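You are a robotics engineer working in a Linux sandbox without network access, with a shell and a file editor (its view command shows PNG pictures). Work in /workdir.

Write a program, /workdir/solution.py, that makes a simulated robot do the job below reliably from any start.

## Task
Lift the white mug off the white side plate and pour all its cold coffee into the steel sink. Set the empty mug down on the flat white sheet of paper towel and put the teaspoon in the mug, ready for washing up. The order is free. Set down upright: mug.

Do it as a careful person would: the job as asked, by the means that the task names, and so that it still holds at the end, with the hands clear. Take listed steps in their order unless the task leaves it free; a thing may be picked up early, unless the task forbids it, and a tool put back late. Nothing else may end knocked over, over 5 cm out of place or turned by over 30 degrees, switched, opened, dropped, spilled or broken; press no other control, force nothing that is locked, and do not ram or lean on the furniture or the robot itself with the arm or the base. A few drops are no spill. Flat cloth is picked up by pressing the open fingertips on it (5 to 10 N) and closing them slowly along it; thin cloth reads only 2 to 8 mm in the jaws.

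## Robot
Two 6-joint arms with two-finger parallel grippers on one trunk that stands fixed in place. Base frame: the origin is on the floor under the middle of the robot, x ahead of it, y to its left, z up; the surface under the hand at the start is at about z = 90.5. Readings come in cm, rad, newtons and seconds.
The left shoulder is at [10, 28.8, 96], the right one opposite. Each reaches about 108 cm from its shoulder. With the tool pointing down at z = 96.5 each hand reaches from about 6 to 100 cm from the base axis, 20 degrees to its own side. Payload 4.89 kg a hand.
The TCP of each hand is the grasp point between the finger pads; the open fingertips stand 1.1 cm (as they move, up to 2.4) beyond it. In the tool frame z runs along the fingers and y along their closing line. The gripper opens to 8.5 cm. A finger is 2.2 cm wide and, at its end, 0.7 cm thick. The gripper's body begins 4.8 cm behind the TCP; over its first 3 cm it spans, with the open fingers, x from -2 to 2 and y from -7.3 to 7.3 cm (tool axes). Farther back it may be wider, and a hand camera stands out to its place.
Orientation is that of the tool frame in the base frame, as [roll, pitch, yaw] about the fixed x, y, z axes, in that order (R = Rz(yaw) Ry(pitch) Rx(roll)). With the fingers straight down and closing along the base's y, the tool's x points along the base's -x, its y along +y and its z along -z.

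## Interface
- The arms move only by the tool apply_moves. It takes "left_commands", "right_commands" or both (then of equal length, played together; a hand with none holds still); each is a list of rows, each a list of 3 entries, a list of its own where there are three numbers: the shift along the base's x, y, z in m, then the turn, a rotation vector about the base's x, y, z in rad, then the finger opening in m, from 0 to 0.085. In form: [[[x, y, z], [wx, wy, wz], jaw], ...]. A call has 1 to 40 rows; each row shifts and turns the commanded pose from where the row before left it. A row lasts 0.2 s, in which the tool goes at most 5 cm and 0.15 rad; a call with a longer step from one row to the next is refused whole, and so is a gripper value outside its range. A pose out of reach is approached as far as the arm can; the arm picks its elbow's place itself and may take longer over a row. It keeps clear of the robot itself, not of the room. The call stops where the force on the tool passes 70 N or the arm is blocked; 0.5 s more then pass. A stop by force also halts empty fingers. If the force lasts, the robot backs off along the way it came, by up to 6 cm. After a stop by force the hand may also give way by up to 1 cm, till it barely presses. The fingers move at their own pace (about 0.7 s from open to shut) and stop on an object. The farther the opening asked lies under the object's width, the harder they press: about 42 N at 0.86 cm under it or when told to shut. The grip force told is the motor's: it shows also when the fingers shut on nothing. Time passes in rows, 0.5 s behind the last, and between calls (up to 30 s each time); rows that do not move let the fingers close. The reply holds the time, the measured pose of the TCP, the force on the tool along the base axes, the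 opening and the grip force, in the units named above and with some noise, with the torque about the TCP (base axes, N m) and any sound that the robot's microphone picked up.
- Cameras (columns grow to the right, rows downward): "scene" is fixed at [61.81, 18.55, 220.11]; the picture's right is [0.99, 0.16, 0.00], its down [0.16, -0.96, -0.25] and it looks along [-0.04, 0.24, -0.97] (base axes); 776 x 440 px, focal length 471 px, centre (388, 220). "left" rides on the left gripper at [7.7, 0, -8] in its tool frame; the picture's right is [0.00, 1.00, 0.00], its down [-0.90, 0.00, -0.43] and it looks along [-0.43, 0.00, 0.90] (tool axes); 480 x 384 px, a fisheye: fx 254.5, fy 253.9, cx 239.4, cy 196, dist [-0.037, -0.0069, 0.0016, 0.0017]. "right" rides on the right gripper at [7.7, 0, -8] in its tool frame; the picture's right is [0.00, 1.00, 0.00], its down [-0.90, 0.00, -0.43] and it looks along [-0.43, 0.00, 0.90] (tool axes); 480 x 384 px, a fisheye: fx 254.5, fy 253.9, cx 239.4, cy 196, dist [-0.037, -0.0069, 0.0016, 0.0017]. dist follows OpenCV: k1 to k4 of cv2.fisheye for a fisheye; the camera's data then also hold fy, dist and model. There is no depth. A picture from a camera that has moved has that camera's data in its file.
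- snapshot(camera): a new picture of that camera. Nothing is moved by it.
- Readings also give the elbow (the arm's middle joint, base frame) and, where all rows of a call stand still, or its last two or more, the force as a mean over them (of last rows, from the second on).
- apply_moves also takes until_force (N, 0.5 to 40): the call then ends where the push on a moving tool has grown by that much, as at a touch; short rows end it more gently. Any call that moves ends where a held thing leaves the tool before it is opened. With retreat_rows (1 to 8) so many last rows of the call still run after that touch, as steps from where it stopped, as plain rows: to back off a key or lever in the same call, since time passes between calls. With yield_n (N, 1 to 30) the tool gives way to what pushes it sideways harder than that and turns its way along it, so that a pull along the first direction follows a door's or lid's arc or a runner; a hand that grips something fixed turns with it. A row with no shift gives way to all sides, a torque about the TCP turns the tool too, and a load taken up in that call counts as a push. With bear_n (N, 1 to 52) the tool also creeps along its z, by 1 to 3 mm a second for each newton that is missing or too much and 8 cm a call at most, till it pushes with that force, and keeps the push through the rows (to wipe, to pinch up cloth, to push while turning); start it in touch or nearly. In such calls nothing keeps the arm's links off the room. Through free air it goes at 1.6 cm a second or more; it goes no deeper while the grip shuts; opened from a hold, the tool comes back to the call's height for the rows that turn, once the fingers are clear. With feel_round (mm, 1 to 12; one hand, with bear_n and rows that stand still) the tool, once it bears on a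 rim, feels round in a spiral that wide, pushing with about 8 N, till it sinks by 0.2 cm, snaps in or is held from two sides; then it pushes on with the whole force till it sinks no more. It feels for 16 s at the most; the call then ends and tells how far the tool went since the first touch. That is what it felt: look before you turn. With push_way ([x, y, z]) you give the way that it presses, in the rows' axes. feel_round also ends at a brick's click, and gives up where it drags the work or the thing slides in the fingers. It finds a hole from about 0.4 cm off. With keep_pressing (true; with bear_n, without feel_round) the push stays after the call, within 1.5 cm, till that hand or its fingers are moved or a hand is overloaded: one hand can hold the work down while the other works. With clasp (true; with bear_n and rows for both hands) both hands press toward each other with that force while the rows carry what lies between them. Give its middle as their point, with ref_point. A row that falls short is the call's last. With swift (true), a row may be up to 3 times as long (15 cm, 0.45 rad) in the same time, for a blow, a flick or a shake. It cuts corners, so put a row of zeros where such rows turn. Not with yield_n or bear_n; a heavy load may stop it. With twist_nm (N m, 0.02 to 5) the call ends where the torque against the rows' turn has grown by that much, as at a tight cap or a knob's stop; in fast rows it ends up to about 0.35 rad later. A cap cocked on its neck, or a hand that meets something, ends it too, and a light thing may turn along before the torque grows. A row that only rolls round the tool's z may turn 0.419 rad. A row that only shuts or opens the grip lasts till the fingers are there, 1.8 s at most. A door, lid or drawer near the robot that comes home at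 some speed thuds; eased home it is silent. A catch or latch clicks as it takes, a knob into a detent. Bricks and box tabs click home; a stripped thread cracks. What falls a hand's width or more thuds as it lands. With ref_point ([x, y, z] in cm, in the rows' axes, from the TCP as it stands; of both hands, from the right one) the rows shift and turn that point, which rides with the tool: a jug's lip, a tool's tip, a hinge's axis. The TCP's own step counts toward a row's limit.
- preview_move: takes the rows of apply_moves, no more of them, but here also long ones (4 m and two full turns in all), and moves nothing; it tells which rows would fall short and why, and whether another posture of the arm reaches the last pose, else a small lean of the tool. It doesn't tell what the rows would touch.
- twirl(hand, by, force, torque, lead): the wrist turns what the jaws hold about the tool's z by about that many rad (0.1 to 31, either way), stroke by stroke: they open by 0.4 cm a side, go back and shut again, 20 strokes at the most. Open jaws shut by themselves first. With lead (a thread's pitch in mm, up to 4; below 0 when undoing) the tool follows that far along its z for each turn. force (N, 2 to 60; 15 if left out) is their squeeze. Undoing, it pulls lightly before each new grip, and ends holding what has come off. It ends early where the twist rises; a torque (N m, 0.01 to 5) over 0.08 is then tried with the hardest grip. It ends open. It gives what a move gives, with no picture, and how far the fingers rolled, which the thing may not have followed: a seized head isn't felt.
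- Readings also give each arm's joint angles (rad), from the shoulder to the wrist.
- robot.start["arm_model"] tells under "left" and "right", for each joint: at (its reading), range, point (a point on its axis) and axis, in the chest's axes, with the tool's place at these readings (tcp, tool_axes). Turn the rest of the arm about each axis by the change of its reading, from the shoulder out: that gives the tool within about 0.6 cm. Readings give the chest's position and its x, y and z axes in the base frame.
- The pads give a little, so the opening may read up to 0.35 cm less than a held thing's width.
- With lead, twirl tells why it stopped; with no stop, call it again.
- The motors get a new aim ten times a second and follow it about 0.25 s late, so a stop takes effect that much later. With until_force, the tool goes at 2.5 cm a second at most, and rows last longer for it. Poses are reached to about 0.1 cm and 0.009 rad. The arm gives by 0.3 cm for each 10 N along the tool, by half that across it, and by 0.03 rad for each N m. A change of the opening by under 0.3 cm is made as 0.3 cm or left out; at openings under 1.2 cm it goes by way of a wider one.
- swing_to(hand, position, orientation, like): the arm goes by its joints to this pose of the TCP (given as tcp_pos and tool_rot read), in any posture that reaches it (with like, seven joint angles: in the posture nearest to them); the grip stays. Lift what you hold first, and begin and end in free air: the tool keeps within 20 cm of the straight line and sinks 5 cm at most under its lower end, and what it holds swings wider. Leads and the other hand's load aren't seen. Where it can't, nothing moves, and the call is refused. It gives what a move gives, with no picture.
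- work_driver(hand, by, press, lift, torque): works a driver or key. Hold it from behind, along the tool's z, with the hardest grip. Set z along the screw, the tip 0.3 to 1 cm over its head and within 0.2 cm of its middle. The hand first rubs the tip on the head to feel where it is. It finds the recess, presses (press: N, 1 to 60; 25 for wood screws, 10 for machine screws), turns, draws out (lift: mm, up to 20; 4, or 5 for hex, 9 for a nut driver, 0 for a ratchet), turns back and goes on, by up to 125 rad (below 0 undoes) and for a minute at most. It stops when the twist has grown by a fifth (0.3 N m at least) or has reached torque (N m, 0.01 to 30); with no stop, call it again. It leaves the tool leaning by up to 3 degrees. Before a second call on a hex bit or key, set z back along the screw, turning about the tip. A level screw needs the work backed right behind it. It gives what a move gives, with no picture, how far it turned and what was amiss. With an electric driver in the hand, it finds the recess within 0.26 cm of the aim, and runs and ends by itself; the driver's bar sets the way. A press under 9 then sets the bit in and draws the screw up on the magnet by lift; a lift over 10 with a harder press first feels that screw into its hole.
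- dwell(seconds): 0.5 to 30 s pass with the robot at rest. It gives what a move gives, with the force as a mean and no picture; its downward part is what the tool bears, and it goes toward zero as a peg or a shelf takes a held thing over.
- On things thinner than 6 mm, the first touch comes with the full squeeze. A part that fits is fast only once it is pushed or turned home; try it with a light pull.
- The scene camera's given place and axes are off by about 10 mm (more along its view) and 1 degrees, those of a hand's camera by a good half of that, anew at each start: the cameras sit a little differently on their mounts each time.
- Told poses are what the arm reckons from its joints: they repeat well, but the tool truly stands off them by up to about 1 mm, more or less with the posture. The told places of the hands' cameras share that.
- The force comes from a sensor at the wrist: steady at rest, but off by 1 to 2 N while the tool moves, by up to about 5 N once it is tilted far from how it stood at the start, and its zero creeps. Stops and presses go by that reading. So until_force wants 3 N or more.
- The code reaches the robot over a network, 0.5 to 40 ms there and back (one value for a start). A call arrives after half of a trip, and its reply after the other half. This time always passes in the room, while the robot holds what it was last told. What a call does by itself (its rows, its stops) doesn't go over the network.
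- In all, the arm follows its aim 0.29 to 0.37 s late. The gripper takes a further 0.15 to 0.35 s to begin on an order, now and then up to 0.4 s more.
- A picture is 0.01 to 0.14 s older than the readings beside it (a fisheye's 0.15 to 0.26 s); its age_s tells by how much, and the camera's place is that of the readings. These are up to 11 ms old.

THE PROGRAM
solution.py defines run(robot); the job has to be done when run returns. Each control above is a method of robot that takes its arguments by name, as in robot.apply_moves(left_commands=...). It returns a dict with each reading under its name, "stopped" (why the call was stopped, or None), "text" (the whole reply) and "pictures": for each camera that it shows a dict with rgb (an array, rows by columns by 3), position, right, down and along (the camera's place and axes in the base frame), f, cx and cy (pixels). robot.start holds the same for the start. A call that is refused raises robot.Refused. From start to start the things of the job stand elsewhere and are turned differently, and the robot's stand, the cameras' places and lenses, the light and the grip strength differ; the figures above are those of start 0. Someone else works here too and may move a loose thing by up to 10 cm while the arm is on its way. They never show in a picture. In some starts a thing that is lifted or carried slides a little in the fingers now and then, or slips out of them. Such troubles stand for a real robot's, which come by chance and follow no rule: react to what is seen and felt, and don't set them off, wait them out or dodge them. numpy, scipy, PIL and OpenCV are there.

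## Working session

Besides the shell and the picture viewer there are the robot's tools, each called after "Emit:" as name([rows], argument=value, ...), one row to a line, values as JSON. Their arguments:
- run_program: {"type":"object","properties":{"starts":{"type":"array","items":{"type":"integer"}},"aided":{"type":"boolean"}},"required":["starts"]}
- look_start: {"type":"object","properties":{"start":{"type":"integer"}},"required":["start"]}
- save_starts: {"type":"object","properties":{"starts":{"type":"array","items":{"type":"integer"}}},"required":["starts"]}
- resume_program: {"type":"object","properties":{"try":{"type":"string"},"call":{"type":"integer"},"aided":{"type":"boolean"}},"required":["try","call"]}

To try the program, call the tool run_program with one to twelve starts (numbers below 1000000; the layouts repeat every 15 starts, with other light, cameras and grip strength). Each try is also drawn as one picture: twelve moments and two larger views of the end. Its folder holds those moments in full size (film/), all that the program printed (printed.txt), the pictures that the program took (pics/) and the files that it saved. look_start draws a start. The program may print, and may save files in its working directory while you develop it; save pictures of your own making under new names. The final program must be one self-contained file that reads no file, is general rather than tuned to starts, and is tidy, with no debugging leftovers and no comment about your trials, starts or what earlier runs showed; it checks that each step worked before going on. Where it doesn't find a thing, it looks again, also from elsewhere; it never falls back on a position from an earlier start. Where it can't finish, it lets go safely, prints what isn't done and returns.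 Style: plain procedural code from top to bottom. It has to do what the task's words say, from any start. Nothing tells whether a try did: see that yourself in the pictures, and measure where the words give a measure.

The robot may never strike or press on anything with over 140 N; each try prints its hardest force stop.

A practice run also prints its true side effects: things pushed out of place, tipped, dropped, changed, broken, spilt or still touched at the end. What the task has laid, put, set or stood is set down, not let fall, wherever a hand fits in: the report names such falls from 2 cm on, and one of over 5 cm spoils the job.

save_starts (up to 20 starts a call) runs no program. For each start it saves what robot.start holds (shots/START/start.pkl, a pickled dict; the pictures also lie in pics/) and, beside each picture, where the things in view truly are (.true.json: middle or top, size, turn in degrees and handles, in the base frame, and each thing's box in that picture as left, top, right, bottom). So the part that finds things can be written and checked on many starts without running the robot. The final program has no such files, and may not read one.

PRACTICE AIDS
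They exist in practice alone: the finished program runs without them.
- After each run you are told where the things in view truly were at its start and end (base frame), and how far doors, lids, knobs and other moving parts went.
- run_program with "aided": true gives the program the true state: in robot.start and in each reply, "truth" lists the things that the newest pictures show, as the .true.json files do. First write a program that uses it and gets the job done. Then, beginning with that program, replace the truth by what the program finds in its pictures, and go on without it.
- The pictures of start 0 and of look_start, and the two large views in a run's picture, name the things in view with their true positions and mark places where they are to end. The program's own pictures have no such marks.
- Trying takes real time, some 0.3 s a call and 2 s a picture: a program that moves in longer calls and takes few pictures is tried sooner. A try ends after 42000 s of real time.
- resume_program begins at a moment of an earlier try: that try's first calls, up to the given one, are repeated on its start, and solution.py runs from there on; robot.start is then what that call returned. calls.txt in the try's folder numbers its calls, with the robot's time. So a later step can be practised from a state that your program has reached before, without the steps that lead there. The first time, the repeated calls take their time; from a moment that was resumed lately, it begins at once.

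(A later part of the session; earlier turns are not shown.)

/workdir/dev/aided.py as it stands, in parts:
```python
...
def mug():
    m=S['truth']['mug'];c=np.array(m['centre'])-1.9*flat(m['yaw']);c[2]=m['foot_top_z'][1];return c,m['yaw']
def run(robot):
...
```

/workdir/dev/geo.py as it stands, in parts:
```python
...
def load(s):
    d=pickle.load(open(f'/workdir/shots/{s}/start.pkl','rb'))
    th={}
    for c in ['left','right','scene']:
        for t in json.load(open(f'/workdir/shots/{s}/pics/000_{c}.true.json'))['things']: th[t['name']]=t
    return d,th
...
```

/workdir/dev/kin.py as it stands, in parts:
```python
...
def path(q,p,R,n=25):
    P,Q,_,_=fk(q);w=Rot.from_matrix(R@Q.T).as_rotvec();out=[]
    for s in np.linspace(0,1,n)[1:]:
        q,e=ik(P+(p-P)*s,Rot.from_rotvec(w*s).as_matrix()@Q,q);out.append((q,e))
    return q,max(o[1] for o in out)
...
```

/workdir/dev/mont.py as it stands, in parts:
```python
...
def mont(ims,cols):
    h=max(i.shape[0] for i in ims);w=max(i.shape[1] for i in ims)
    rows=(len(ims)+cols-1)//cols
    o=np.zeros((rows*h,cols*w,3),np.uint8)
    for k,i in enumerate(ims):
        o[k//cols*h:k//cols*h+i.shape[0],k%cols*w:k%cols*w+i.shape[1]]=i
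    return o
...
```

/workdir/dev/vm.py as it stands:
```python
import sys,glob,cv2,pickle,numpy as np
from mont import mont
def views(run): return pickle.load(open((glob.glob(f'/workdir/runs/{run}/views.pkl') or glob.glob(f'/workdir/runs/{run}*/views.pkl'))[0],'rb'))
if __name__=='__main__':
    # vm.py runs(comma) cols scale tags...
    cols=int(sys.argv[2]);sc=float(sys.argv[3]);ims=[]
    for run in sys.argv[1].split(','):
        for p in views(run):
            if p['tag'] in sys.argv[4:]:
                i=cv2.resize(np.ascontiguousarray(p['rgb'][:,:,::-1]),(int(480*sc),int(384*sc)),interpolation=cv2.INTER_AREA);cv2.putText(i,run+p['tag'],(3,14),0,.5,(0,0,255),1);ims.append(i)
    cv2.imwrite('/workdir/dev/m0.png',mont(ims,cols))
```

View /workdir/dev/m0.png

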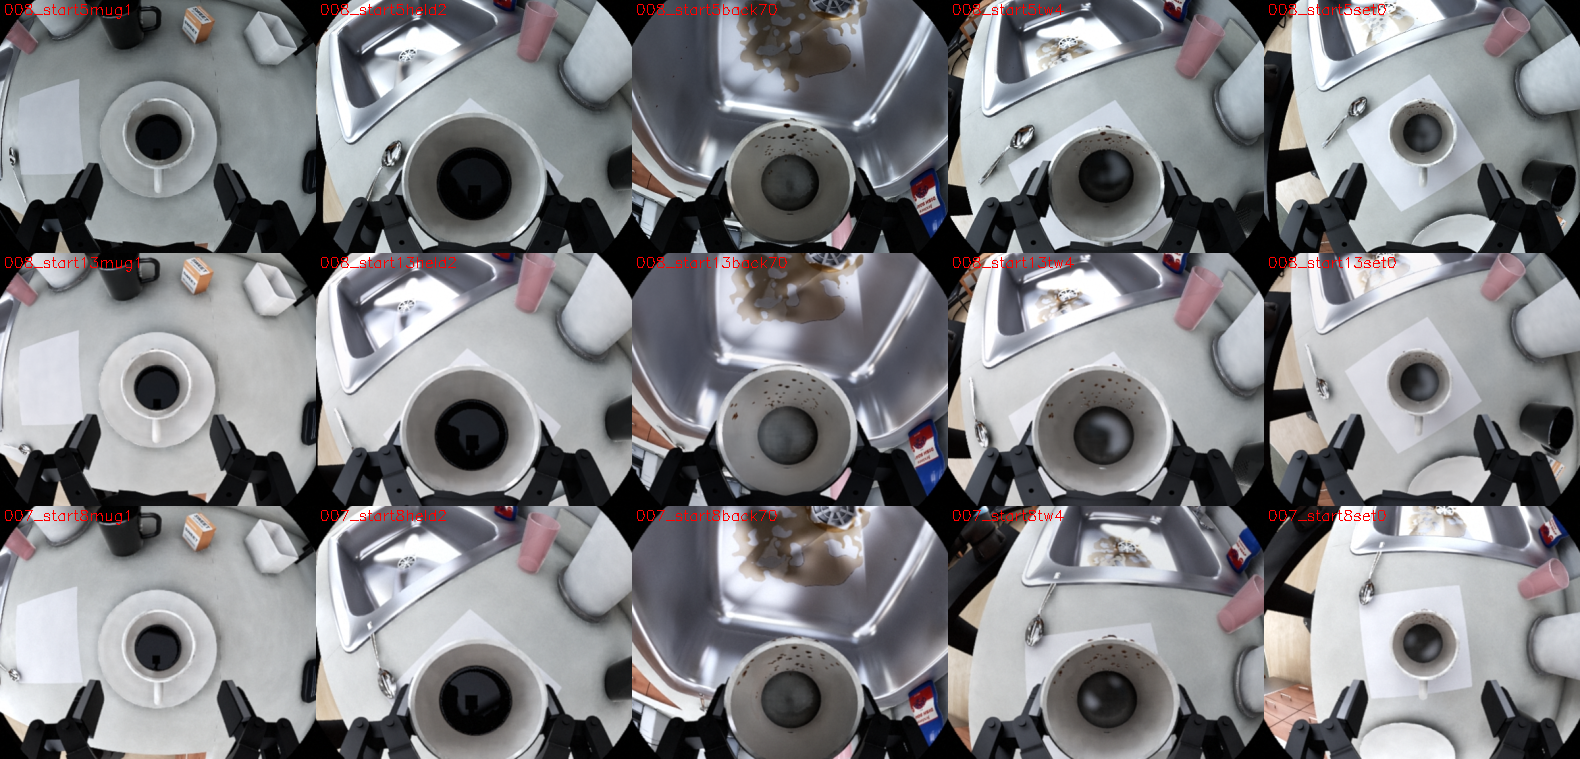

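```bash
mkdir -p /workdir/dev/p; cd /workdir/dev; cat > p/a_head.py <<'E'
import cv2
import numpy as np
from scipy.optimize import least_squares, minimize
from scipy.spatial.transform import Rotation

UP = np.array([0.0, 0.0, 1.0])
CAMERA_AT = np.array([7.7, 0.0, -8.0])       # hand camera, in the tool frame
CAMERA_WAY = np.array([-0.43, 0.0, 0.903])
JAW_OPEN = 8.5

TOWEL_SIZE = (19.0, 19.0)
SINK_SIZE = (62.2, 54.4)
BASIN_SIZE = (52.0, 40.5)

# What is known so far; the surface's height and the camera's fix are measured on the way.
known = {"surface": 90.5, "camera_fix": np.zeros(6)}


# ---------------------------------------------------------------- geometry

def flat(heading):
    """The level unit vector of a heading."""
    return np.array([np.cos(np.radians(heading)), np.sin(np.radians(heading)), 0.0])


def heading_of(vector):
    return np.degrees(np.arctan2(vector[1], vector[0])) % 360


def at_height(point, z):
    return np.array([point[0], point[1], z])


def apart(a, b):
    """The level distance between points."""
    return np.linalg.norm((np.asarray(a) - b)[..., :2], axis=-1)


def tool_axes(heading, pitch):
    """The fingers point along the heading and dip by the pitch, the camera on top."""
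    cos, sin = np.cos(np.radians(pitch)), np.sin(np.radians(pitch))
    x = flat(heading) * sin + UP * cos
    z = flat(heading) * cos - UP * sin
    return np.column_stack([x, np.cross(z, x), z])


def grid(centre, yaw, reach, step):
    """A level square of points; its columns run along the yaw."""
    ticks = np.arange(-round(reach / step), round(reach / step) + 1) * step
    return centre + ticks[None, :, None] * flat(yaw) + ticks[:, None, None] * flat(yaw + 90)


# ---------------------------------------------------------------- pictures

def lens_radius(view, angle):
    if view["dist"] is None:
        return np.tan(np.minimum(angle, 1.5))
    return angle * (1 + sum(k * angle ** (2 * i + 2) for i, k in enumerate(view["dist"])))


def hidden_pixels(view, tcp, axes, jaw):
    """The pixels of a hand picture that show the gripper or the lens's dark corners."""
    rows, columns = np.indices(view["rgb"].shape[:2])
    offset = (np.dstack([columns, rows]) - view["centre"]) / view["focal"]
    radius = np.linalg.norm(offset, axis=2) + 1e-9
    angles = np.linspace(0, 1.4, 100)
    angle = np.interp(radius, lens_radius(view, angles), angles)
    rays = np.dstack([offset * (np.sin(angle) / radius)[..., None], np.cos(angle)]) @ view["axes"].T @ axes
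    origin = (view["at"] - tcp) @ axes
    tips = 1.1 + 1.3 * np.sqrt(max(0, 1 - (jaw / JAW_OPEN) ** 2))
    hidden = angle > 1.05
    for x in (1.2, 0.0, -1.2):
        length = (x - origin[0]) / np.minimum(rays[..., 0], -1e-3)
        y = np.abs(origin[1] + length * rays[..., 1])
        behind = tips + 0.6 - origin[2] - length * rays[..., 2]
        inner = jaw / 2 - np.where(behind < 4.2, 0.4, 1.3)
        outer = jaw / 2 + np.interp(behind, [0, 3.0, 3.5, 7], [1.3, 1.6, 3.6, 5])
        hidden |= (behind > 0) & (y > inner) & (y < outer) | (behind > tips + 4.2)
    return hidden


def make_view(picture, tcp=None, axes=None, jaw=None):
    """A picture with its camera; what a hand picture cannot show is NaN."""
    view = {
        "rgb": np.array(picture["rgb"], np.float32),
        "at": np.array(picture["position"], float),
        "axes": np.column_stack([picture["right"], picture["down"], picture["along"]]),
        "focal": np.array([picture["f"], picture.get("fy", picture["f"])]),
        "centre": np.array([picture["cx"], picture["cy"]]),
        "dist": picture.get("dist"),
        "on_hand": tcp is not None,
    }
    view["rgb"] = cv2.GaussianBlur(view["rgb"], (0, 0), 0.7)
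    if view["on_hand"]:
        view["rgb"][hidden_pixels(view, tcp, axes, jaw)] = np.nan
    logs = np.log(view["rgb"] + 15)
    view["light"] = logs.mean(axis=2)
    view["paper"] = 2 * logs[..., 2] - logs[..., 1]
    return view


def camera_pose(view, fix=None):
    """The camera's place and axes, with the measured error of its mount taken out."""
    if not view["on_hand"]:
        return view["at"], view["axes"]
    fix = known["camera_fix"] if fix is None else fix
    turn = Rotation.from_rotvec(fix[3:], degrees=True).as_matrix()
    return view["at"] + view["axes"] @ fix[:3], view["axes"] @ turn


def project(view, points, fix=None):
    at, axes = camera_pose(view, fix)
    local = (points - at) @ axes
    side = np.linalg.norm(local[..., :2], axis=-1, keepdims=True) + 1e-9
    angle = np.minimum(np.arctan2(side, local[..., 2:]), 1.5)
    return view["centre"] + view["focal"] * local[..., :2] / side * lens_radius(view, angle)


def sample(view, layer, points):
    """A layer of the picture at a two-dimensional array of points in the room."""
    pixels = project(view, points).astype(np.float32)
    return cv2.remap(view[layer], pixels, None, cv2.INTER_LINEAR, borderValue=(np.nan,) * 3)


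def masked_mean(values, mask, least=0.5):
    """The mean of the seen values under a mask, for each place of the mask's middle."""
    kernel = mask.astype(np.float32) / mask.sum()
    seen = np.isfinite(values)
    total = cv2.filter2D(np.where(seen, values, 0).astype(np.float32), -1, kernel, borderType=cv2.BORDER_CONSTANT)
    share = cv2.filter2D(seen.astype(np.float32), -1, kernel, borderType=cv2.BORDER_CONSTANT)
    return np.where(share > least, total / np.maximum(share, least), np.nan)


def best_place(score, points):
    score = np.nan_to_num(score, nan=-9)
    index = np.unravel_index(np.argmax(score), score.shape)
    return float(score[index]), points[index]
E
cat > t.py <<'E'
import sys,glob,pickle,numpy as np,cv2,time
from mont import mont
from vm import views
from geo import U,V,load
for f in sorted(glob.glob('/workdir/dev/p/[a-m]_*.py')): exec(compile(open(f).read(),f,'exec'))
RUNS=open('/workdir/dev/all.txt').read().strip().split(',')
def mk(p):
    if 'dist' not in p or p['dist'] is None: v=make_view(p)
    else: v=make_view(p,p['tcp'][0],p['tcp'][1],p.get('width',8.5))
    v['p']=p;return v
def get(run,*tags): return [mk(p) for p in views(run) if p['tag'] in tags]
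def u8(a,lo=None,hi=None):
    if a.ndim==3: return np.ascontiguousarray(np.nan_to_num(a,nan=0).clip(0,255).astype(np.uint8)[...,::-1])
    lo=np.nanpercentile(a,1) if lo is None else lo;hi=np.nanpercentile(a,99) if hi is None else hi
    return cv2.cvtColor((np.nan_to_num((a-lo)/(hi-lo),nan=0).clip(0,1)*255).astype(np.uint8),cv2.COLOR_GRAY2BGR)
def raw(v): return np.ascontiguousarray(v['p']['rgb'][...,::-1]).copy()
def dots(im,v,P,c=(0,0,255)):
    for x,y in project(v,np.array(P).reshape(-1,3)):
        if np.isfinite(x) and 0<=x<im.shape[1]-1 and 0<=y<im.shape[0]-1: im[int(round(y)),int(round(x))]=c
def lab(im,s): cv2.putText(im,s,(2,12),0,.42,(0,0,255),1);return im
def save(ims,cols,sc=1,name='m0'):
    ims=[cv2.resize(i,None,fx=sc,fy=sc,interpolation=cv2.INTER_AREA if sc<1 else cv2.INTER_LINEAR) for i in ims];cv2.imwrite(f'/workdir/dev/{name}.png',mont(ims,cols))
def tmug(T):
    m=T['mug'];c=np.array(m['centre'])-1.9*flat(m['yaw']);c[2]=m['foot_top_z'][1];return c,m['yaw']
E
cat > x1.py <<'E'
exec(open('t.py').read())
ims=[]
for run in ['008_start3','008_start6','008_start13']:
  for v in get(run,'tw1','held2','sp2','ins0'):
    im=raw(v);h=np.isnan(v['light']);im[h]=im[h]*.6+np.array([0,0,90]);ims.append(im)
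save(ims,4,.8)
E
python x1.py; cat mont.py
```

```text
import cv2,numpy as np,sys
def mont(ims,cols):
    h=max(i.shape[0] for i in ims);w=max(i.shape[1] for i in ims)
    rows=(len(ims)+cols-1)//cols
    o=np.zeros((rows*h,cols*w,3),np.uint8)
    for k,i in enumerate(ims):
        o[k//cols*h:k//cols*h+i.shape[0],k%cols*w:k%cols*w+i.shape[1]]=i
    return o
if __name__=='__main__':
    for a,rng in enumerate([range(0,6),range(6,12),range(12,15)]):
        ims=[]
        for s in rng:
            i=cv2.imread(f'shots/{s}/pics/000_scene.png');cv2.putText(i,str(s),(5,25),0,0.9,(0,0,255),2);ims.append(i)
        cv2.imwrite(f'dev/m{a}.png',mont(ims,2))
```

View /workdir/dev/m0.png

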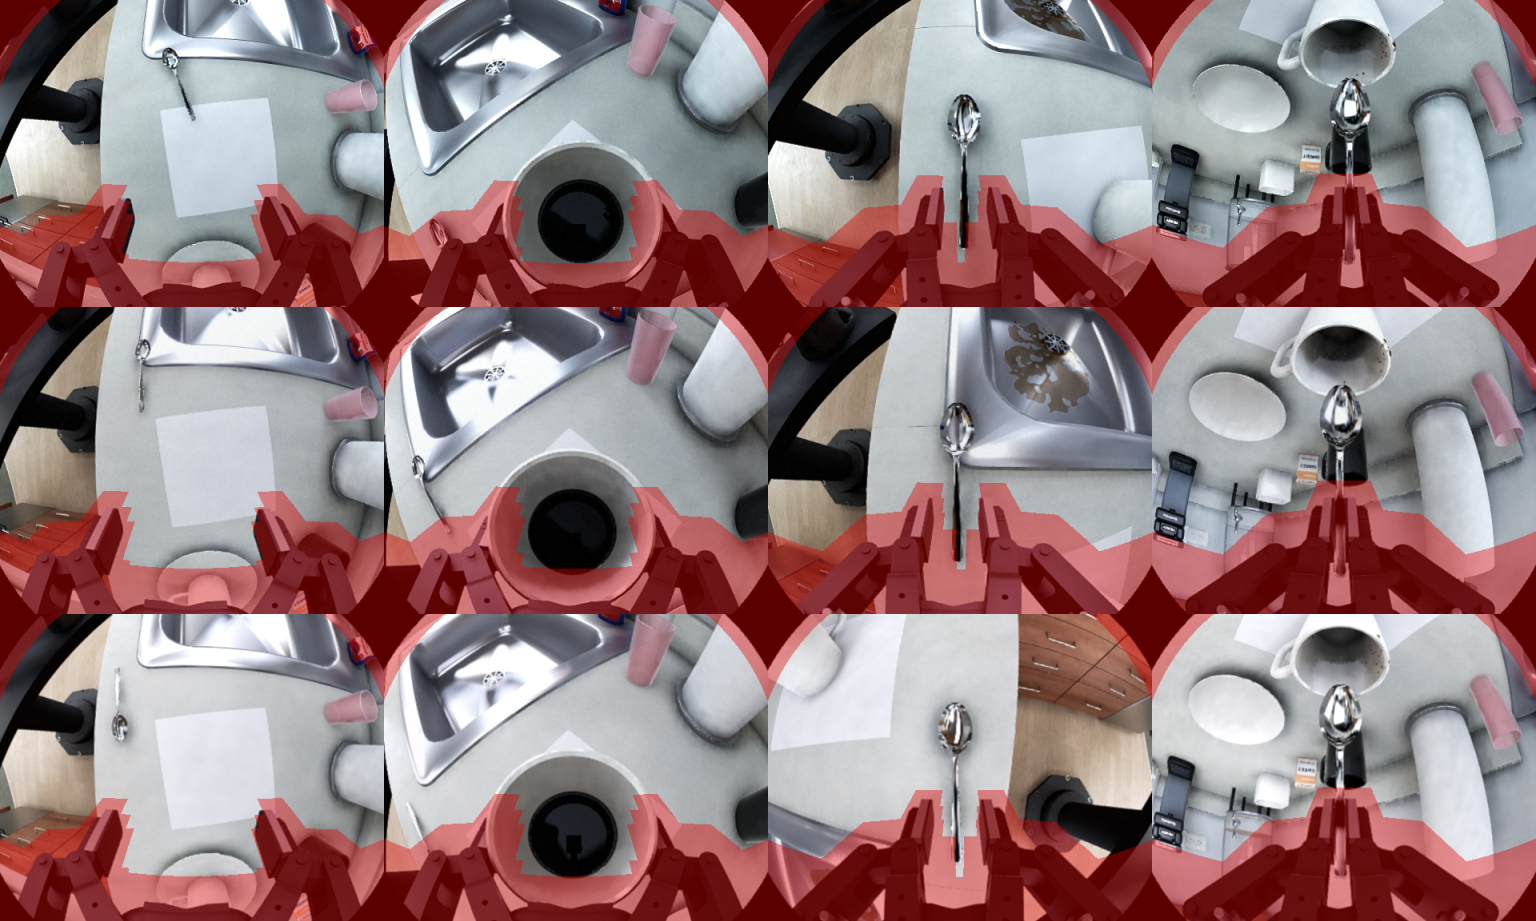

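```bash
cd /workdir/dev; python - <<'E'
s=open('p/a_head.py').read()
s=s.replace("for x in (1.2, 0.0, -1.2):","for x in np.linspace(-1.2, 1.2, 5):")
s=s.replace("inner = jaw / 2 - np.where(behind < 4.2, 0.4, 1.3)","inner = jaw / 2 - np.interp(behind, [4.5, 7], [0.4, 1.5])")
s=s.replace("(behind > tips + 4.2)","(behind > tips + 5.2)")
s=s.replace("hidden = angle > 1.05","hidden = angle > 1.1")
open('p/a_head.py','w').write(s)
E
cat > x1.py <<'E'
exec(open('t.py').read())
ims=[]
for run in ['006_start0','008_start3','008_start6','008_start13']:
  for v in get(run,'start_left','sink','start_scene'):
    P=grid(np.array([55,60,90.5]),-45,65,.35)[::-1]
    ims.append(u8(sample(v,'rgb',P)))
save(ims,4,1)
E
python x1.py
```

```text
(no output)
```

View /workdir/dev/m0.png

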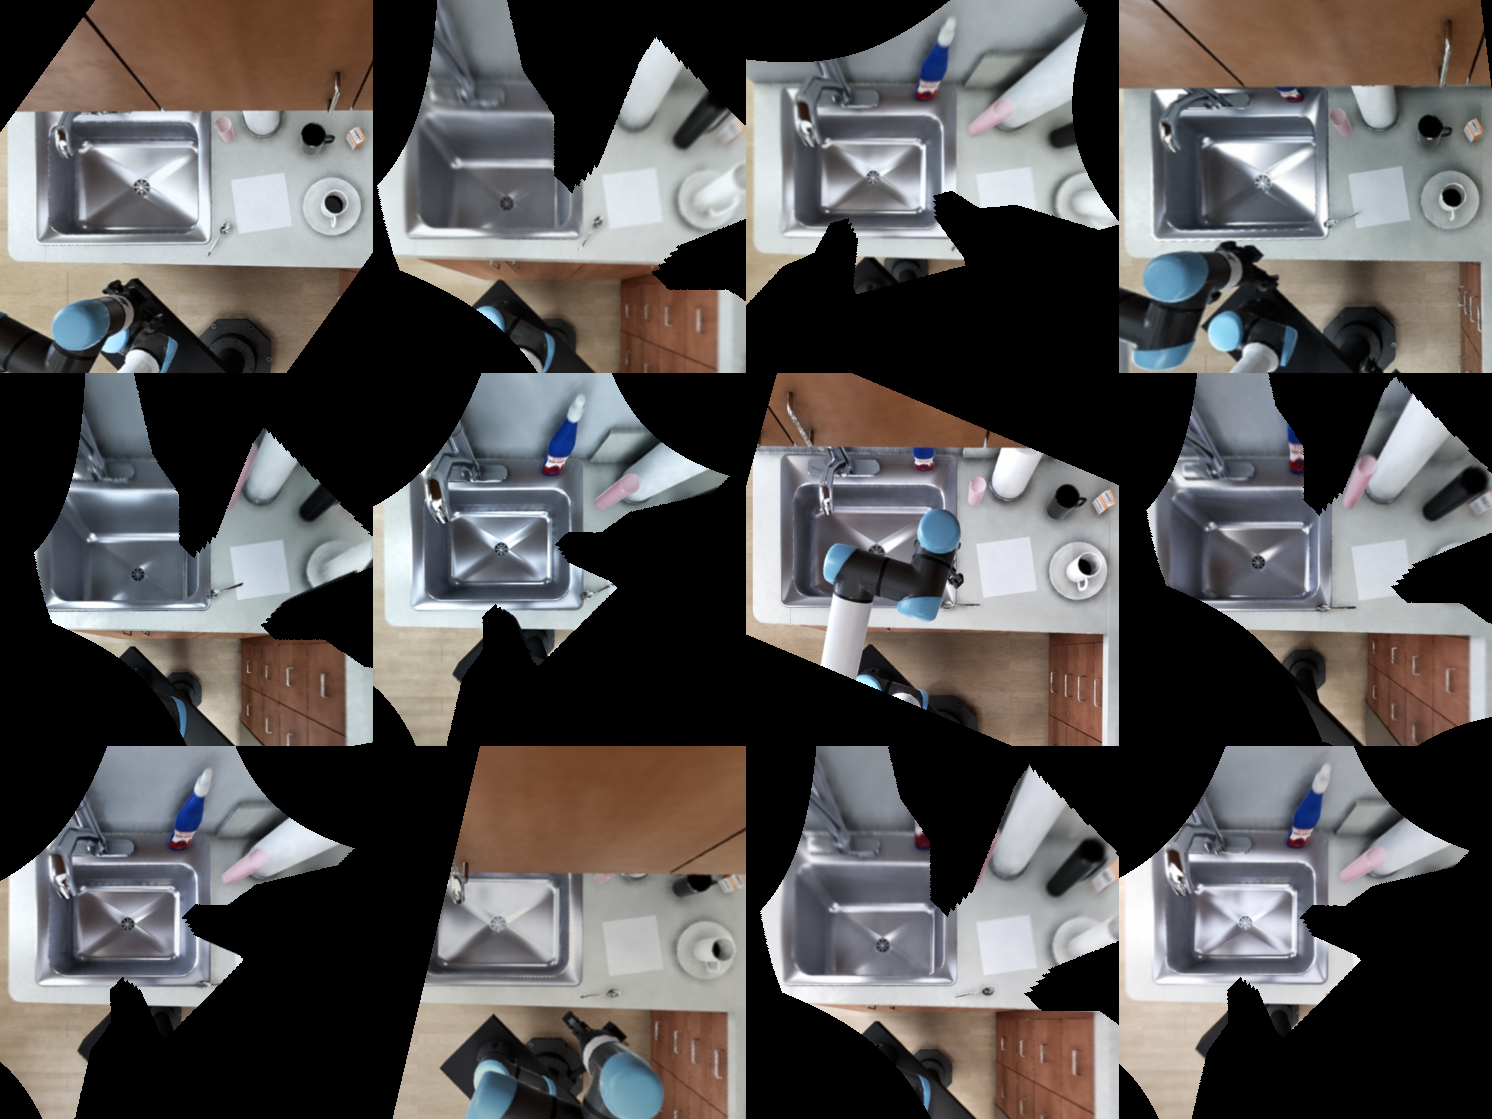

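```bash
cd /workdir/dev; python - <<'E'
s=open('p/a_head.py').read()
s=s.replace("""    view["paper"] = 2 * logs[..., 2] - logs[..., 1]
""","""    view["blue"] = logs[..., 2] - logs[..., 1]
    view["paper"] = logs[..., 2] + view["blue"]
""")
open('p/a_head.py','w').write(s)
E
cat > p/b_rect.py <<'E'


# ---------------------------------------------------------------- towel and sink

def rectangle_score(values, size, step, contrast):
    """For each middle of a rectangle: how well all its sides stand out over what lies around it."""
    sides = []
    for axis in (1, 0):
        gap = max(1, round(0.8 / step))
        smooth = cv2.GaussianBlur(values, (3, 3), 0)
        rise = np.clip((np.roll(smooth, -gap, axis) - np.roll(smooth, gap, axis)) / contrast, -1, 1)
        half, length = round(size[1 - axis] / 2 / step), round(size[axis] * 0.45 / step) * 2 + 1
        line = masked_mean(rise, np.ones((length, 1) if axis else (1, length)), least=0.3)
        sides += [np.roll(line, half, axis), -np.roll(line, -half, axis)]
    sides = np.nan_to_num(sides, nan=0.2)
    return (sides.mean(axis=0) + sides.min(axis=0)) / 2


def find_rectangle(view, layer, size, contrast, near, reach, step):
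    """The best rectangle on the counter: score, middle, heading of its first side."""
    best = (-9, near, 0.0)
    span = 90 if size[0] == size[1] else 180
    for yaws in (np.arange(0, span, 3.0), np.arange(-2, 2.1, 1.0)):
        for yaw in best[2] + yaws:
            points = grid(at_height(near, known["surface"]), yaw, reach + max(size) / 2 + 2, step)
            score = rectangle_score(sample(view, layer, points), size, step, contrast)
            score[apart(points, near) > reach] = np.nan
            best = max(best, (*best_place(score, points), yaw), key=lambda found: found[0])
    return best


def find_towel(view, near, reach):
    return find_rectangle(view, "paper", TOWEL_SIZE, 0.08, near, reach, 0.5)


def find_sink(view, near, reach):
    return find_rectangle(view, "blue", SINK_SIZE, 0.05, near, reach, 0.8)
E
cat > x1.py <<'E'
exec(open('t.py').read())
for run in RUNS:
  out=[]
  for v in get(run,'start_left','start_scene','sink'):
    T=views(run)[3]['truth'];t0=time.time()
    s,c,y=find_towel(v,np.array([50,35,0.]),65);a=f"{s:.2f} {apart(c,T['paper towel']['centre']):4.1f} {y:3.0f}"
    s,c,y=find_sink(v,np.array([50,35,0.]),65);b=f"{s:.2f} {apart(c,T['kitchen sink']['centre']):4.1f} {y:3.0f}"
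    out.append(a+' / '+b)
  print(run[4:].ljust(8),' | '.join(out),round(time.time()-t0,1))
E
python x1.py
```

```text
start0   1.00  2.1  51 / 0.47  8.8 137 | 1.00  0.6  51 / 0.33 69.4 133 | 0.64 39.2  39 / 0.32  9.3  44 1.1
start1   1.00  5.1  48 / 0.40  9.6 132 | 1.00  1.7  51 / 0.36  5.8 131 | 0.75 40.1  41 / 0.57  0.4 135 1.1
start2   1.00  2.9  51 / 0.42  4.0 134 | 0.89  0.4  53 / 0.33 67.7  44 | 0.58 49.0  50 / 0.40  9.5  45 1.1
start3   1.00  0.2  58 / 0.68  0.4 137 | 0.95  0.5  60 / 0.36 64.4 135 | 0.75 28.4  46 / 0.40  7.9 140 1.1
start4   1.00  1.9  48 / 0.28 72.2 140 | 1.00  1.5  51 / 0.40  1.2 135 | 0.62 52.6  66 / 0.53  1.5 134 1.1
start5   1.00  1.7  51 / 0.31 89.2 133 | 1.00  1.3  51 / 0.46  0.9 135 | 0.80 33.0  19 / 0.42  1.5 136 1.1
start6   1.00  0.6  51 / 0.56  2.0 135 | 1.00  1.5  51 / 0.39  6.2  49 | 0.77 82.9  45 / 0.38  8.0  44 1.1
start7   1.00  1.3  48 / 0.32  6.3 136 | 1.00  0.8  48 / 0.38  8.7 133 | 0.74 41.0  44 / 0.45  0.7 134 1.1
start8   0.99  2.1  57 / 0.34 13.7 135 | 0.72  1.7  37 / 0.44  1.8 136 | 0.60 40.3  42 / 0.41  2.2 134 1.1
start9   1.00  2.6  48 / 0.58  5.3  45 | 1.00  1.0  48 / 0.35 65.2 134 | 0.69 48.5  40 / 0.29  0.6 135 1.1
start10  0.95  1.0  54 / 0.58  8.4 135 | 0.84  0.5  47 / 0.37 72.5  44 | 0.71 37.1   0 / 0.36  7.9 140 1.1
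start11  1.00  1.3  51 / 0.52  4.9 137 | 1.00  1.0  51 / 0.35 74.6  45 | 0.71 39.0  42 / 0.50  0.6 134 1.1
start12  1.00  3.3  51 / 0.40  8.0 134 | 0.66 50.3  34 / 0.45  0.9 136 | 0.75 35.4  21 / 0.34  2.1 135 1.1
start13  1.00  1.1  51 / 0.40 63.8  86 | 1.00  1.1  51 / 0.34 65.2 134 | 0.74 40.7  45 / 0.35  1.2 136 1.1
start14  1.00  1.0  51 / 0.33 81.1  44 | 1.00  0.9  48 / 0.38 73.4  33 | 0.74 29.0  47 / 0.32  9.2 138 1.0
```

```bash
cd /workdir/dev; cat > x2.py <<'E'
exec(open('t.py').read())
ims=[]
for run in ['006_start0','008_start5','007_start9']:
  for v in get(run,'start_left','sink'):
    P=grid(np.array([55,60,90.5]),-45,65,.35)[::-1]
    b=sample(v,'blue',P);m=np.nanmedian(b);ims.append(u8(b,m-.12,m+.12))
    L=sample(v,'light',P);g=np.hypot(*np.gradient(L))/.35;ims.append(u8(g,0,.2))
save(ims,4,1)
E
python x2.py
```

```text
(no output)
```

View /workdir/dev/m0.png

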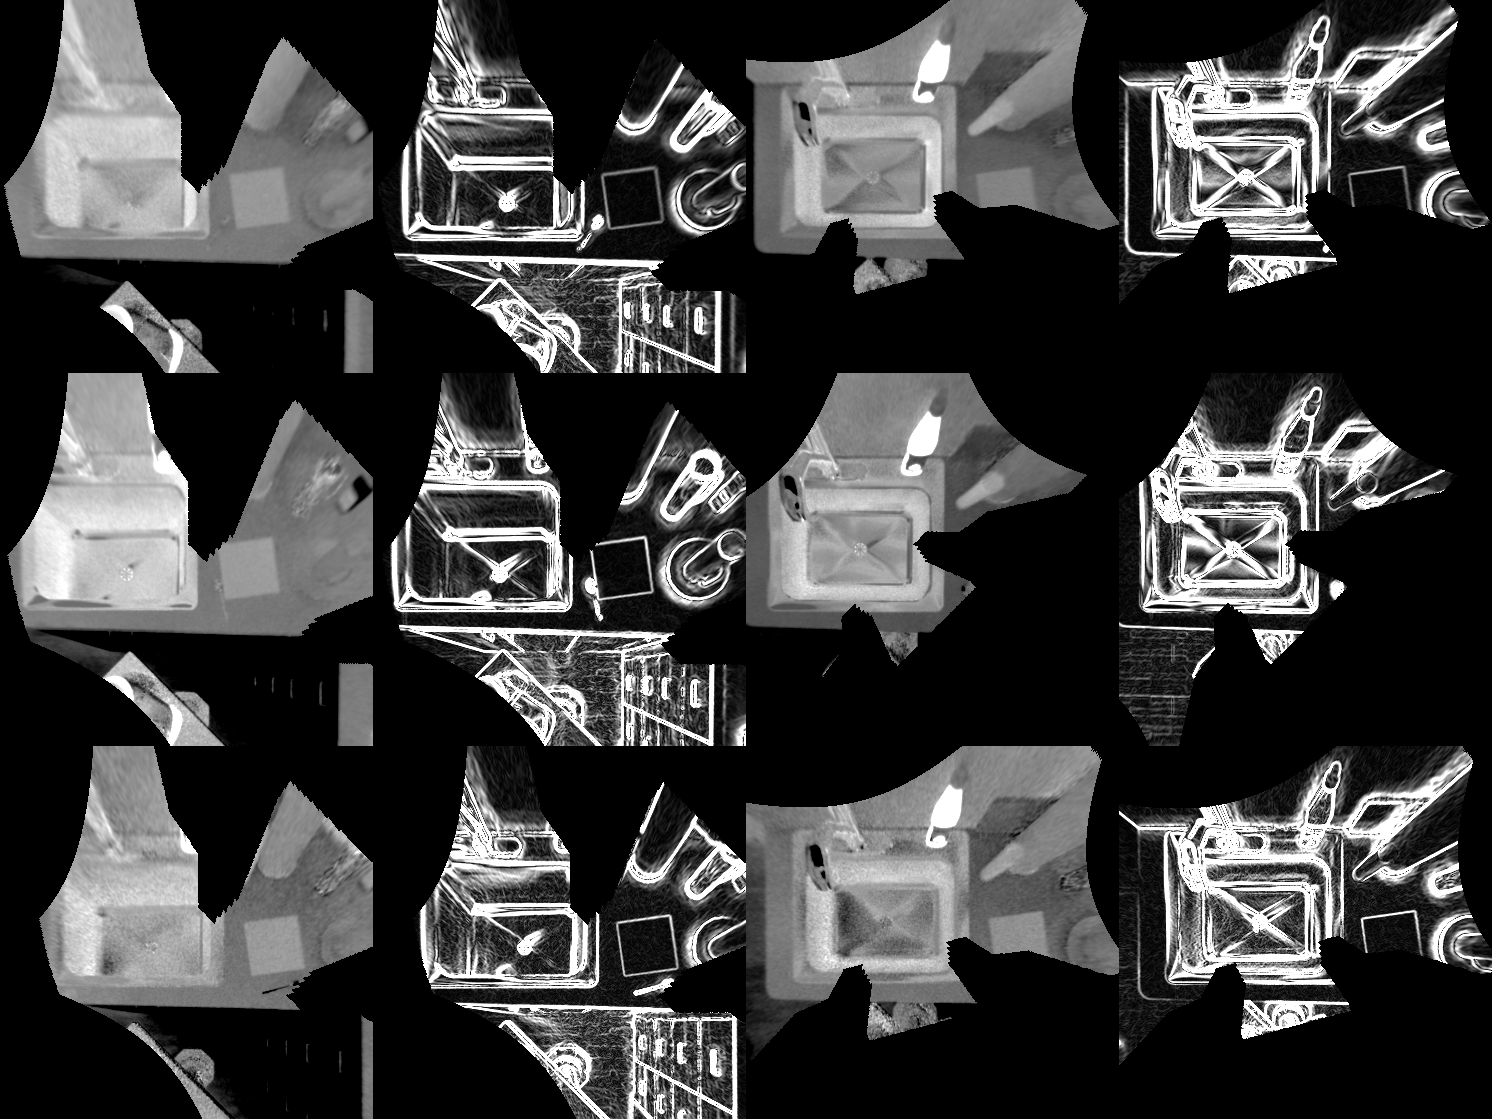

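```bash
cd /workdir/dev; cat > p/b_rect.py <<'E'


# ---------------------------------------------------------------- towel and sink

def rectangle_score(level, inside, size, step):
    """For each middle of a rectangle: does the level rise by 1 at all its sides, and is it filled?"""
    sides = []
    gap = max(1, round(0.8 / step))
    for axis in (1, 0):
        rise = np.clip(np.roll(level, -gap, axis) - np.roll(level, gap, axis), -1, 1)
        half, length = round(size[1 - axis] / 2 / step), round(size[axis] * 0.45 / step) * 2 + 1
        line = masked_mean(rise, np.ones((length, 1) if axis else (1, length)), least=0.3)
        sides += [np.roll(line, half, axis), -np.roll(line, -half, axis)]
    sides = np.nan_to_num(sides, nan=0.2)
    filled = masked_mean(inside, np.ones([round((side - 3) / 2 / step) * 2 + 1 for side in size[::-1]]))
    return (sides.mean(axis=0) + sides.min(axis=0)) / 2 * filled


def find_rectangle(maps, size, near, reach, step):
    """The best rectangle in the maps of the counter: its score, middle and first side's heading."""
    best = (-9, near, 0.0)
    for yaws in (np.arange(0, 90 if size[0] == size[1] else 180, 4.0), np.arange(-3, 3.1)):
        for yaw in best[2] + yaws:
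            points = grid(at_height(near, known["surface"]), yaw, reach + max(size) / 2 + 2, step)
            score = rectangle_score(*maps(points), size, step)
            score[apart(points, near) > reach] = np.nan
            best = max(best, (*best_place(score, points), yaw), key=lambda found: found[0])
    return best


def find_towel(view, near, reach):
    """The towel is a calm square, lighter and bluer than the counter."""
    def maps(points):
        level = cv2.GaussianBlur(sample(view, "paper", points), (3, 3), 0) / 0.1
        return level, np.clip(1.5 - 4 * np.hypot(*np.gradient(level)), 0, 1)
    return find_rectangle(maps, TOWEL_SIZE, near, reach, 0.5)


def find_sink(views, towel, yaw):
    """The sink is bluer than the counter around the towel, in all the views together."""
    square = grid(towel, yaw, TOWEL_SIZE[0] / 2 + 3, 0.5)
    rim = np.ones(square.shape[:2], bool)
    rim[3:-3, 3:-3] = False
    counters = [np.nanmedian(sample(view, "blue", square)[rim]) for view in views]

    def maps(points):
        steel = np.array([np.clip((sample(view, "blue", points) - counter - 0.01) / 0.03, 0, 1)
                          for view, counter in zip(views, counters)])
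        seen = np.isfinite(steel).sum(axis=0)
        level = np.where(seen > 0, np.nansum(steel, axis=0) / np.maximum(seen, 1), np.nan).astype(np.float32)
        return level, level
    return find_rectangle(maps, SINK_SIZE, towel, 70, 0.8)
E
cat > p/c_cal.py <<'E'


def towel_outline(middle, yaw, size=TOWEL_SIZE[0]):
    """Points along the towel's four sides, and the inward direction at each."""
    along = np.linspace(-0.44, 0.44, 20)[:, None] * size
    points = [middle - flat(yaw + turn) * size / 2 + along * flat(yaw + turn + 90) for turn in (0, 90, 180, 270)]
    return np.concatenate(points), np.repeat([flat(yaw + turn) for turn in (0, 90, 180, 270)], 20, axis=0)


def find_edges(view, layer, points, ways, reach, step, least):
    """Where the layer rises most along each way from its point: pixels, and which of them count."""
    offsets = np.arange(-reach, reach + step / 2, step)
    values = sample(view, layer, points[:, None] + offsets[None, :, None] * ways[:, None])
    rise = np.nan_to_num(cv2.GaussianBlur(values[:, 4:] - values[:, :-4], (5, 1), 1))
    top = np.clip(rise.argmax(axis=1), 1, rise.shape[1] - 2)
    before, peak, after = (rise[np.arange(len(top)), top + k] for k in (-1, 0, 1))
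    shift = offsets[top + 2] + step * np.clip((after - before) / (4 * peak - 2 * before - 2 * after + 1e-9), -1, 1)
    good = (peak > least) & (peak >= np.maximum(before, after)) & np.isfinite(values).all(axis=1)
    return project(view, points + shift[:, None] * ways), good


def edge_errors(view, points, ways, pixels, fix=None):
    """How many pixels the found edges lie off a level outline."""
    here = project(view, points, fix)
    along = project(view, points + 0.1 * np.cross(UP, ways), fix) - here
    miss = pixels - here
    return (miss[:, 0] * along[:, 1] - miss[:, 1] * along[:, 0]) / np.linalg.norm(along, axis=1)


def calibrate(views, towels):
    """Fits the camera's mount and the towel to its edges in all views; gives the towel and the share that fits."""
    def errors(guess, edges):
        outline = towel_outline(guess[6:9], guess[9], guess[10])
        misses = [edge_errors(view, *outline, pixels, guess[:6])[good] for view, (pixels, good) in zip(views, edges)]
        return np.concatenate(misses + [guess[:6] / 1.0, [(guess[10] - TOWEL_SIZE[0]) * 5]])

    middle, yaw = towels[0]
    guess = np.r_[known["camera_fix"], middle, yaw, TOWEL_SIZE[0]]
    outlines = [towel_outline(place, yaw + (turn - yaw + 45) % 90 - 45) for place, turn in towels]
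    for reach in (1.5, 0.7):
        edges = [find_edges(view, "paper", *outline, reach, 0.08, 0.02) for view, outline in zip(views, outlines)]
        guess = least_squares(errors, guess, args=(edges,), loss="soft_l1", f_scale=0.4).x
        known["camera_fix"] = guess[:6]
        outlines = [towel_outline(guess[6:9], guess[9], guess[10])] * len(views)
    share = np.sum(np.abs(errors(guess, edges)[:-7]) < 0.8) / (80 * len(views))
    return guess[6:9], guess[9], share,guess[10],np.median(np.abs(errors(guess, edges)))
E
cat > x1.py <<'E'
exec(open('t.py').read())
CAL={}
for run in RUNS:
  known.update(surface=90.5,camera_fix=np.zeros(6))
  out=[];T=views(run)[3]['truth'];tw=np.array(T['paper towel']['centre'])
  for v in get(run,'start_left','start_scene','sink'):
    s,c,y=find_towel(v,np.array([50,35,0.]),65);out.append(f"{s:.2f} {apart(c,tw):4.1f} {y:3.0f}")
  vs=get(run,'tw0','tw1','tw2');f=[find_towel(v,tw,12) for v in vs]
  c,y,sh,sz,med=calibrate(vs,[k[1:] for k in f]);CAL[run]=known['camera_fix']
  t0=time.time();s,k,ky=find_sink(vs+get(run,'start_left'),c,y)
  print(run[4:].ljust(8),' | '.join(out),np.round([k[0] for k in f],2),'fix',known['camera_fix'].round(2),(c-tw).round(2),f'{y:.1f} {sh:.2f} {sz:.2f} {med:.2f} sink {s:.2f}',(k-T['kitchen sink']['centre'])[:2].round(1),ky,round(time.time()-t0,1))
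pickle.dump(CAL,open('cal.pkl','wb'))
E
python x1.py
```

```text
start0   1.00  2.3  52 | 1.00  0.5  52 | 0.50  0.8  52 [1. 1. 1.] fix [ 0.71  0.06 -0.14 -0.22 -0.91  0.12] [-0.14  0.    0.16] 52.6 0.97 19.00 0.10 sink 0.20 [-0.4  0.5] 136.0 1.7
start1   1.00  4.7  52 | 1.00  1.3  52 | 0.34 83.0  44 [1. 1. 1.] fix [ 0.01  0.    0.89  0.2  -0.2   0.11] [0.04 0.1  0.19] 53.1 0.96 19.00 0.09 sink 0.25 [0.4 0. ] 136.0 1.5
start2   0.97  3.1  54 | 0.77  0.7  56 | 0.50  0.6  52 [0.95 0.96 0.96] fix [-0.14  0.6  -0.63  0.18 -0.37  0.5 ] [-0.16  0.22  0.38] 53.0 0.93 18.95 0.08 sink 0.25 [-0.4 -0.4] 136.0 1.7
start3   0.98  0.2  56 | 0.92  0.5  56 | 0.41 33.4  22 [0.98 0.97 0.98] fix [-0.35 -0.27 -0.98 -0.07 -0.01  0.43] [ 0.05 -0.09  0.13] 52.9 0.95 18.98 0.07 sink 0.23 [-0.  -0.9] 135.0 1.7
start4   1.00  1.7  52 | 1.00  1.9  52 | 0.50  1.7  52 [1. 1. 1.] fix [ 0.2   0.19  0.67  0.78 -0.27 -0.17] [ 0.05 -0.09  0.14] 52.9 0.96 19.02 0.10 sink 0.37 [-0.7 -0.3] 135.0 1.7
start5   1.00  1.5  54 | 1.00  1.2  53 | 0.48 33.0  19 [1. 1. 1.] fix [-0.09  0.05 -0.09  0.54  0.03 -0.13] [ 0.1  -0.11  0.2 ] 52.9 0.97 19.01 0.09 sink 0.31 [-0.5 -0.3] 135.0 1.7
start6   1.00  0.7  52 | 1.00  1.1  52 | 0.50 82.9  45 [1. 1. 1.] fix [ 0.18 -0.46 -0.47  0.1   0.21 -0.01] [-0.05 -0.09  0.14] 53.1 0.96 19.02 0.09 sink 0.27 [-0.3 -0.7] 136.0 1.7
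start7   1.00  2.0  52 | 1.00  0.9  53 | 0.38 83.0  44 [1. 1. 1.] fix [ 0.06  0.19 -0.14 -0.3  -0.01  0.52] [0.03 0.03 0.22] 52.8 0.97 18.98 0.08 sink 0.35 [-0.6 -0.2] 135.0 1.6
start8   0.98  2.1  57 | 0.63  1.7  37 | 0.50  1.9  52 [0.97 0.97 0.98] fix [-0.24 -0.65  0.28  0.6   0.38 -0.  ] [ 0.05 -0.06  0.24] 52.3 0.93 19.00 0.09 sink 0.33 [ 0.4 -0.1] 136.0 1.6
start9   1.00  2.4  52 | 1.00  1.1  53 | 0.50  0.9  52 [1. 1. 1.] fix [ 0.31  0.42 -0.45 -0.2  -0.11  0.49] [ 0.01 -0.12  0.37] 52.6 0.97 18.98 0.09 sink 0.30 [0.  0.1] 134.0 1.6
start10  0.94  0.7  55 | 0.79  0.7  44 | 0.43 33.9  17 [0.89 0.95 0.91] fix [ 0.53 -0.42 -0.58  0.19 -0.    0.  ] [0.07 0.04 0.19] 53.0 0.93 18.99 0.10 sink 0.34 [ 0.4 -0. ] 136.0 1.7
start11  1.00  1.3  52 | 1.00  0.9  52 | 0.42 33.4  23 [1. 1. 1.] fix [-0.12 -0.52  0.44 -0.02 -0.26  0.3 ] [0.01 0.03 0.08] 52.7 0.96 19.02 0.07 sink 0.30 [ 0.3 -0. ] 136.0 1.7
start12  1.00  2.5  55 | 0.37 12.3  33 | 0.45 32.4  18 [1.   0.99 1.  ] fix [ 0.18 -0.3  -0.25  0.62  0.   -0.23] [-0.1  -0.02  0.21] 53.3 0.94 19.00 0.11 sink 0.36 [-0.7 -0.2] 135.0 1.6
start13  1.00  0.9  54 | 1.00  0.9  52 | 0.48 32.1  18 [1. 1. 1.] fix [ 0.14 -0.17 -0.43 -0.5   0.21 -0.18] [-0.03 -0.07  0.22] 53.2 0.97 19.02 0.08 sink 0.28 [-0.3 -0.7] 136.0 1.7
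start14  1.00  0.8  52 | 0.98  0.9  52 | 0.48 33.4  20 [1. 1. 1.] fix [ 0.12  0.15 -0.34 -0.46 -0.01 -0.05] [ 0.05 -0.08  0.11] 53.1 0.97 19.00 0.08 sink 0.30 [ 0.3 -0.2] 136.0 1.7
```

```bash
cd /workdir/dev; cat >> t.py <<'E'
import os
CAL=pickle.load(open('/workdir/dev/cal.pkl','rb')) if os.path.exists('/workdir/dev/cal.pkl') else {}
def use(run): known.update(surface=90.5,camera_fix=CAL[run])
E
cat > x2.py <<'E'
exec(open('t.py').read())
ims=[]
for run in ['008_start1','008_start3','008_start5','008_start6','008_start13','008_start14']:
  use(run)
  for v in get(run,'mug0','mug1','mug2','set0','held1'):
    v=make_view(v['p']) if 0 else v
    m,y=tmug(v['p']['truth'])
    P=grid(m,y+90,8.5,.07)[::-1]
    im=u8(sample(v,'rgb',P));n=im.shape[0]//2
    for a in range(0,360,20):
        for r in (3.5,3.9): im[int(round(n+r/.07*np.sin(np.radians(a)))),int(round(n+r/.07*np.cos(np.radians(a))))]=(0,0,255)
    ims.append(lab(im,run[4:]+v['p']['tag']))
save(ims,6,1.05)
E
python x2.py
```

```text
(no output)
```

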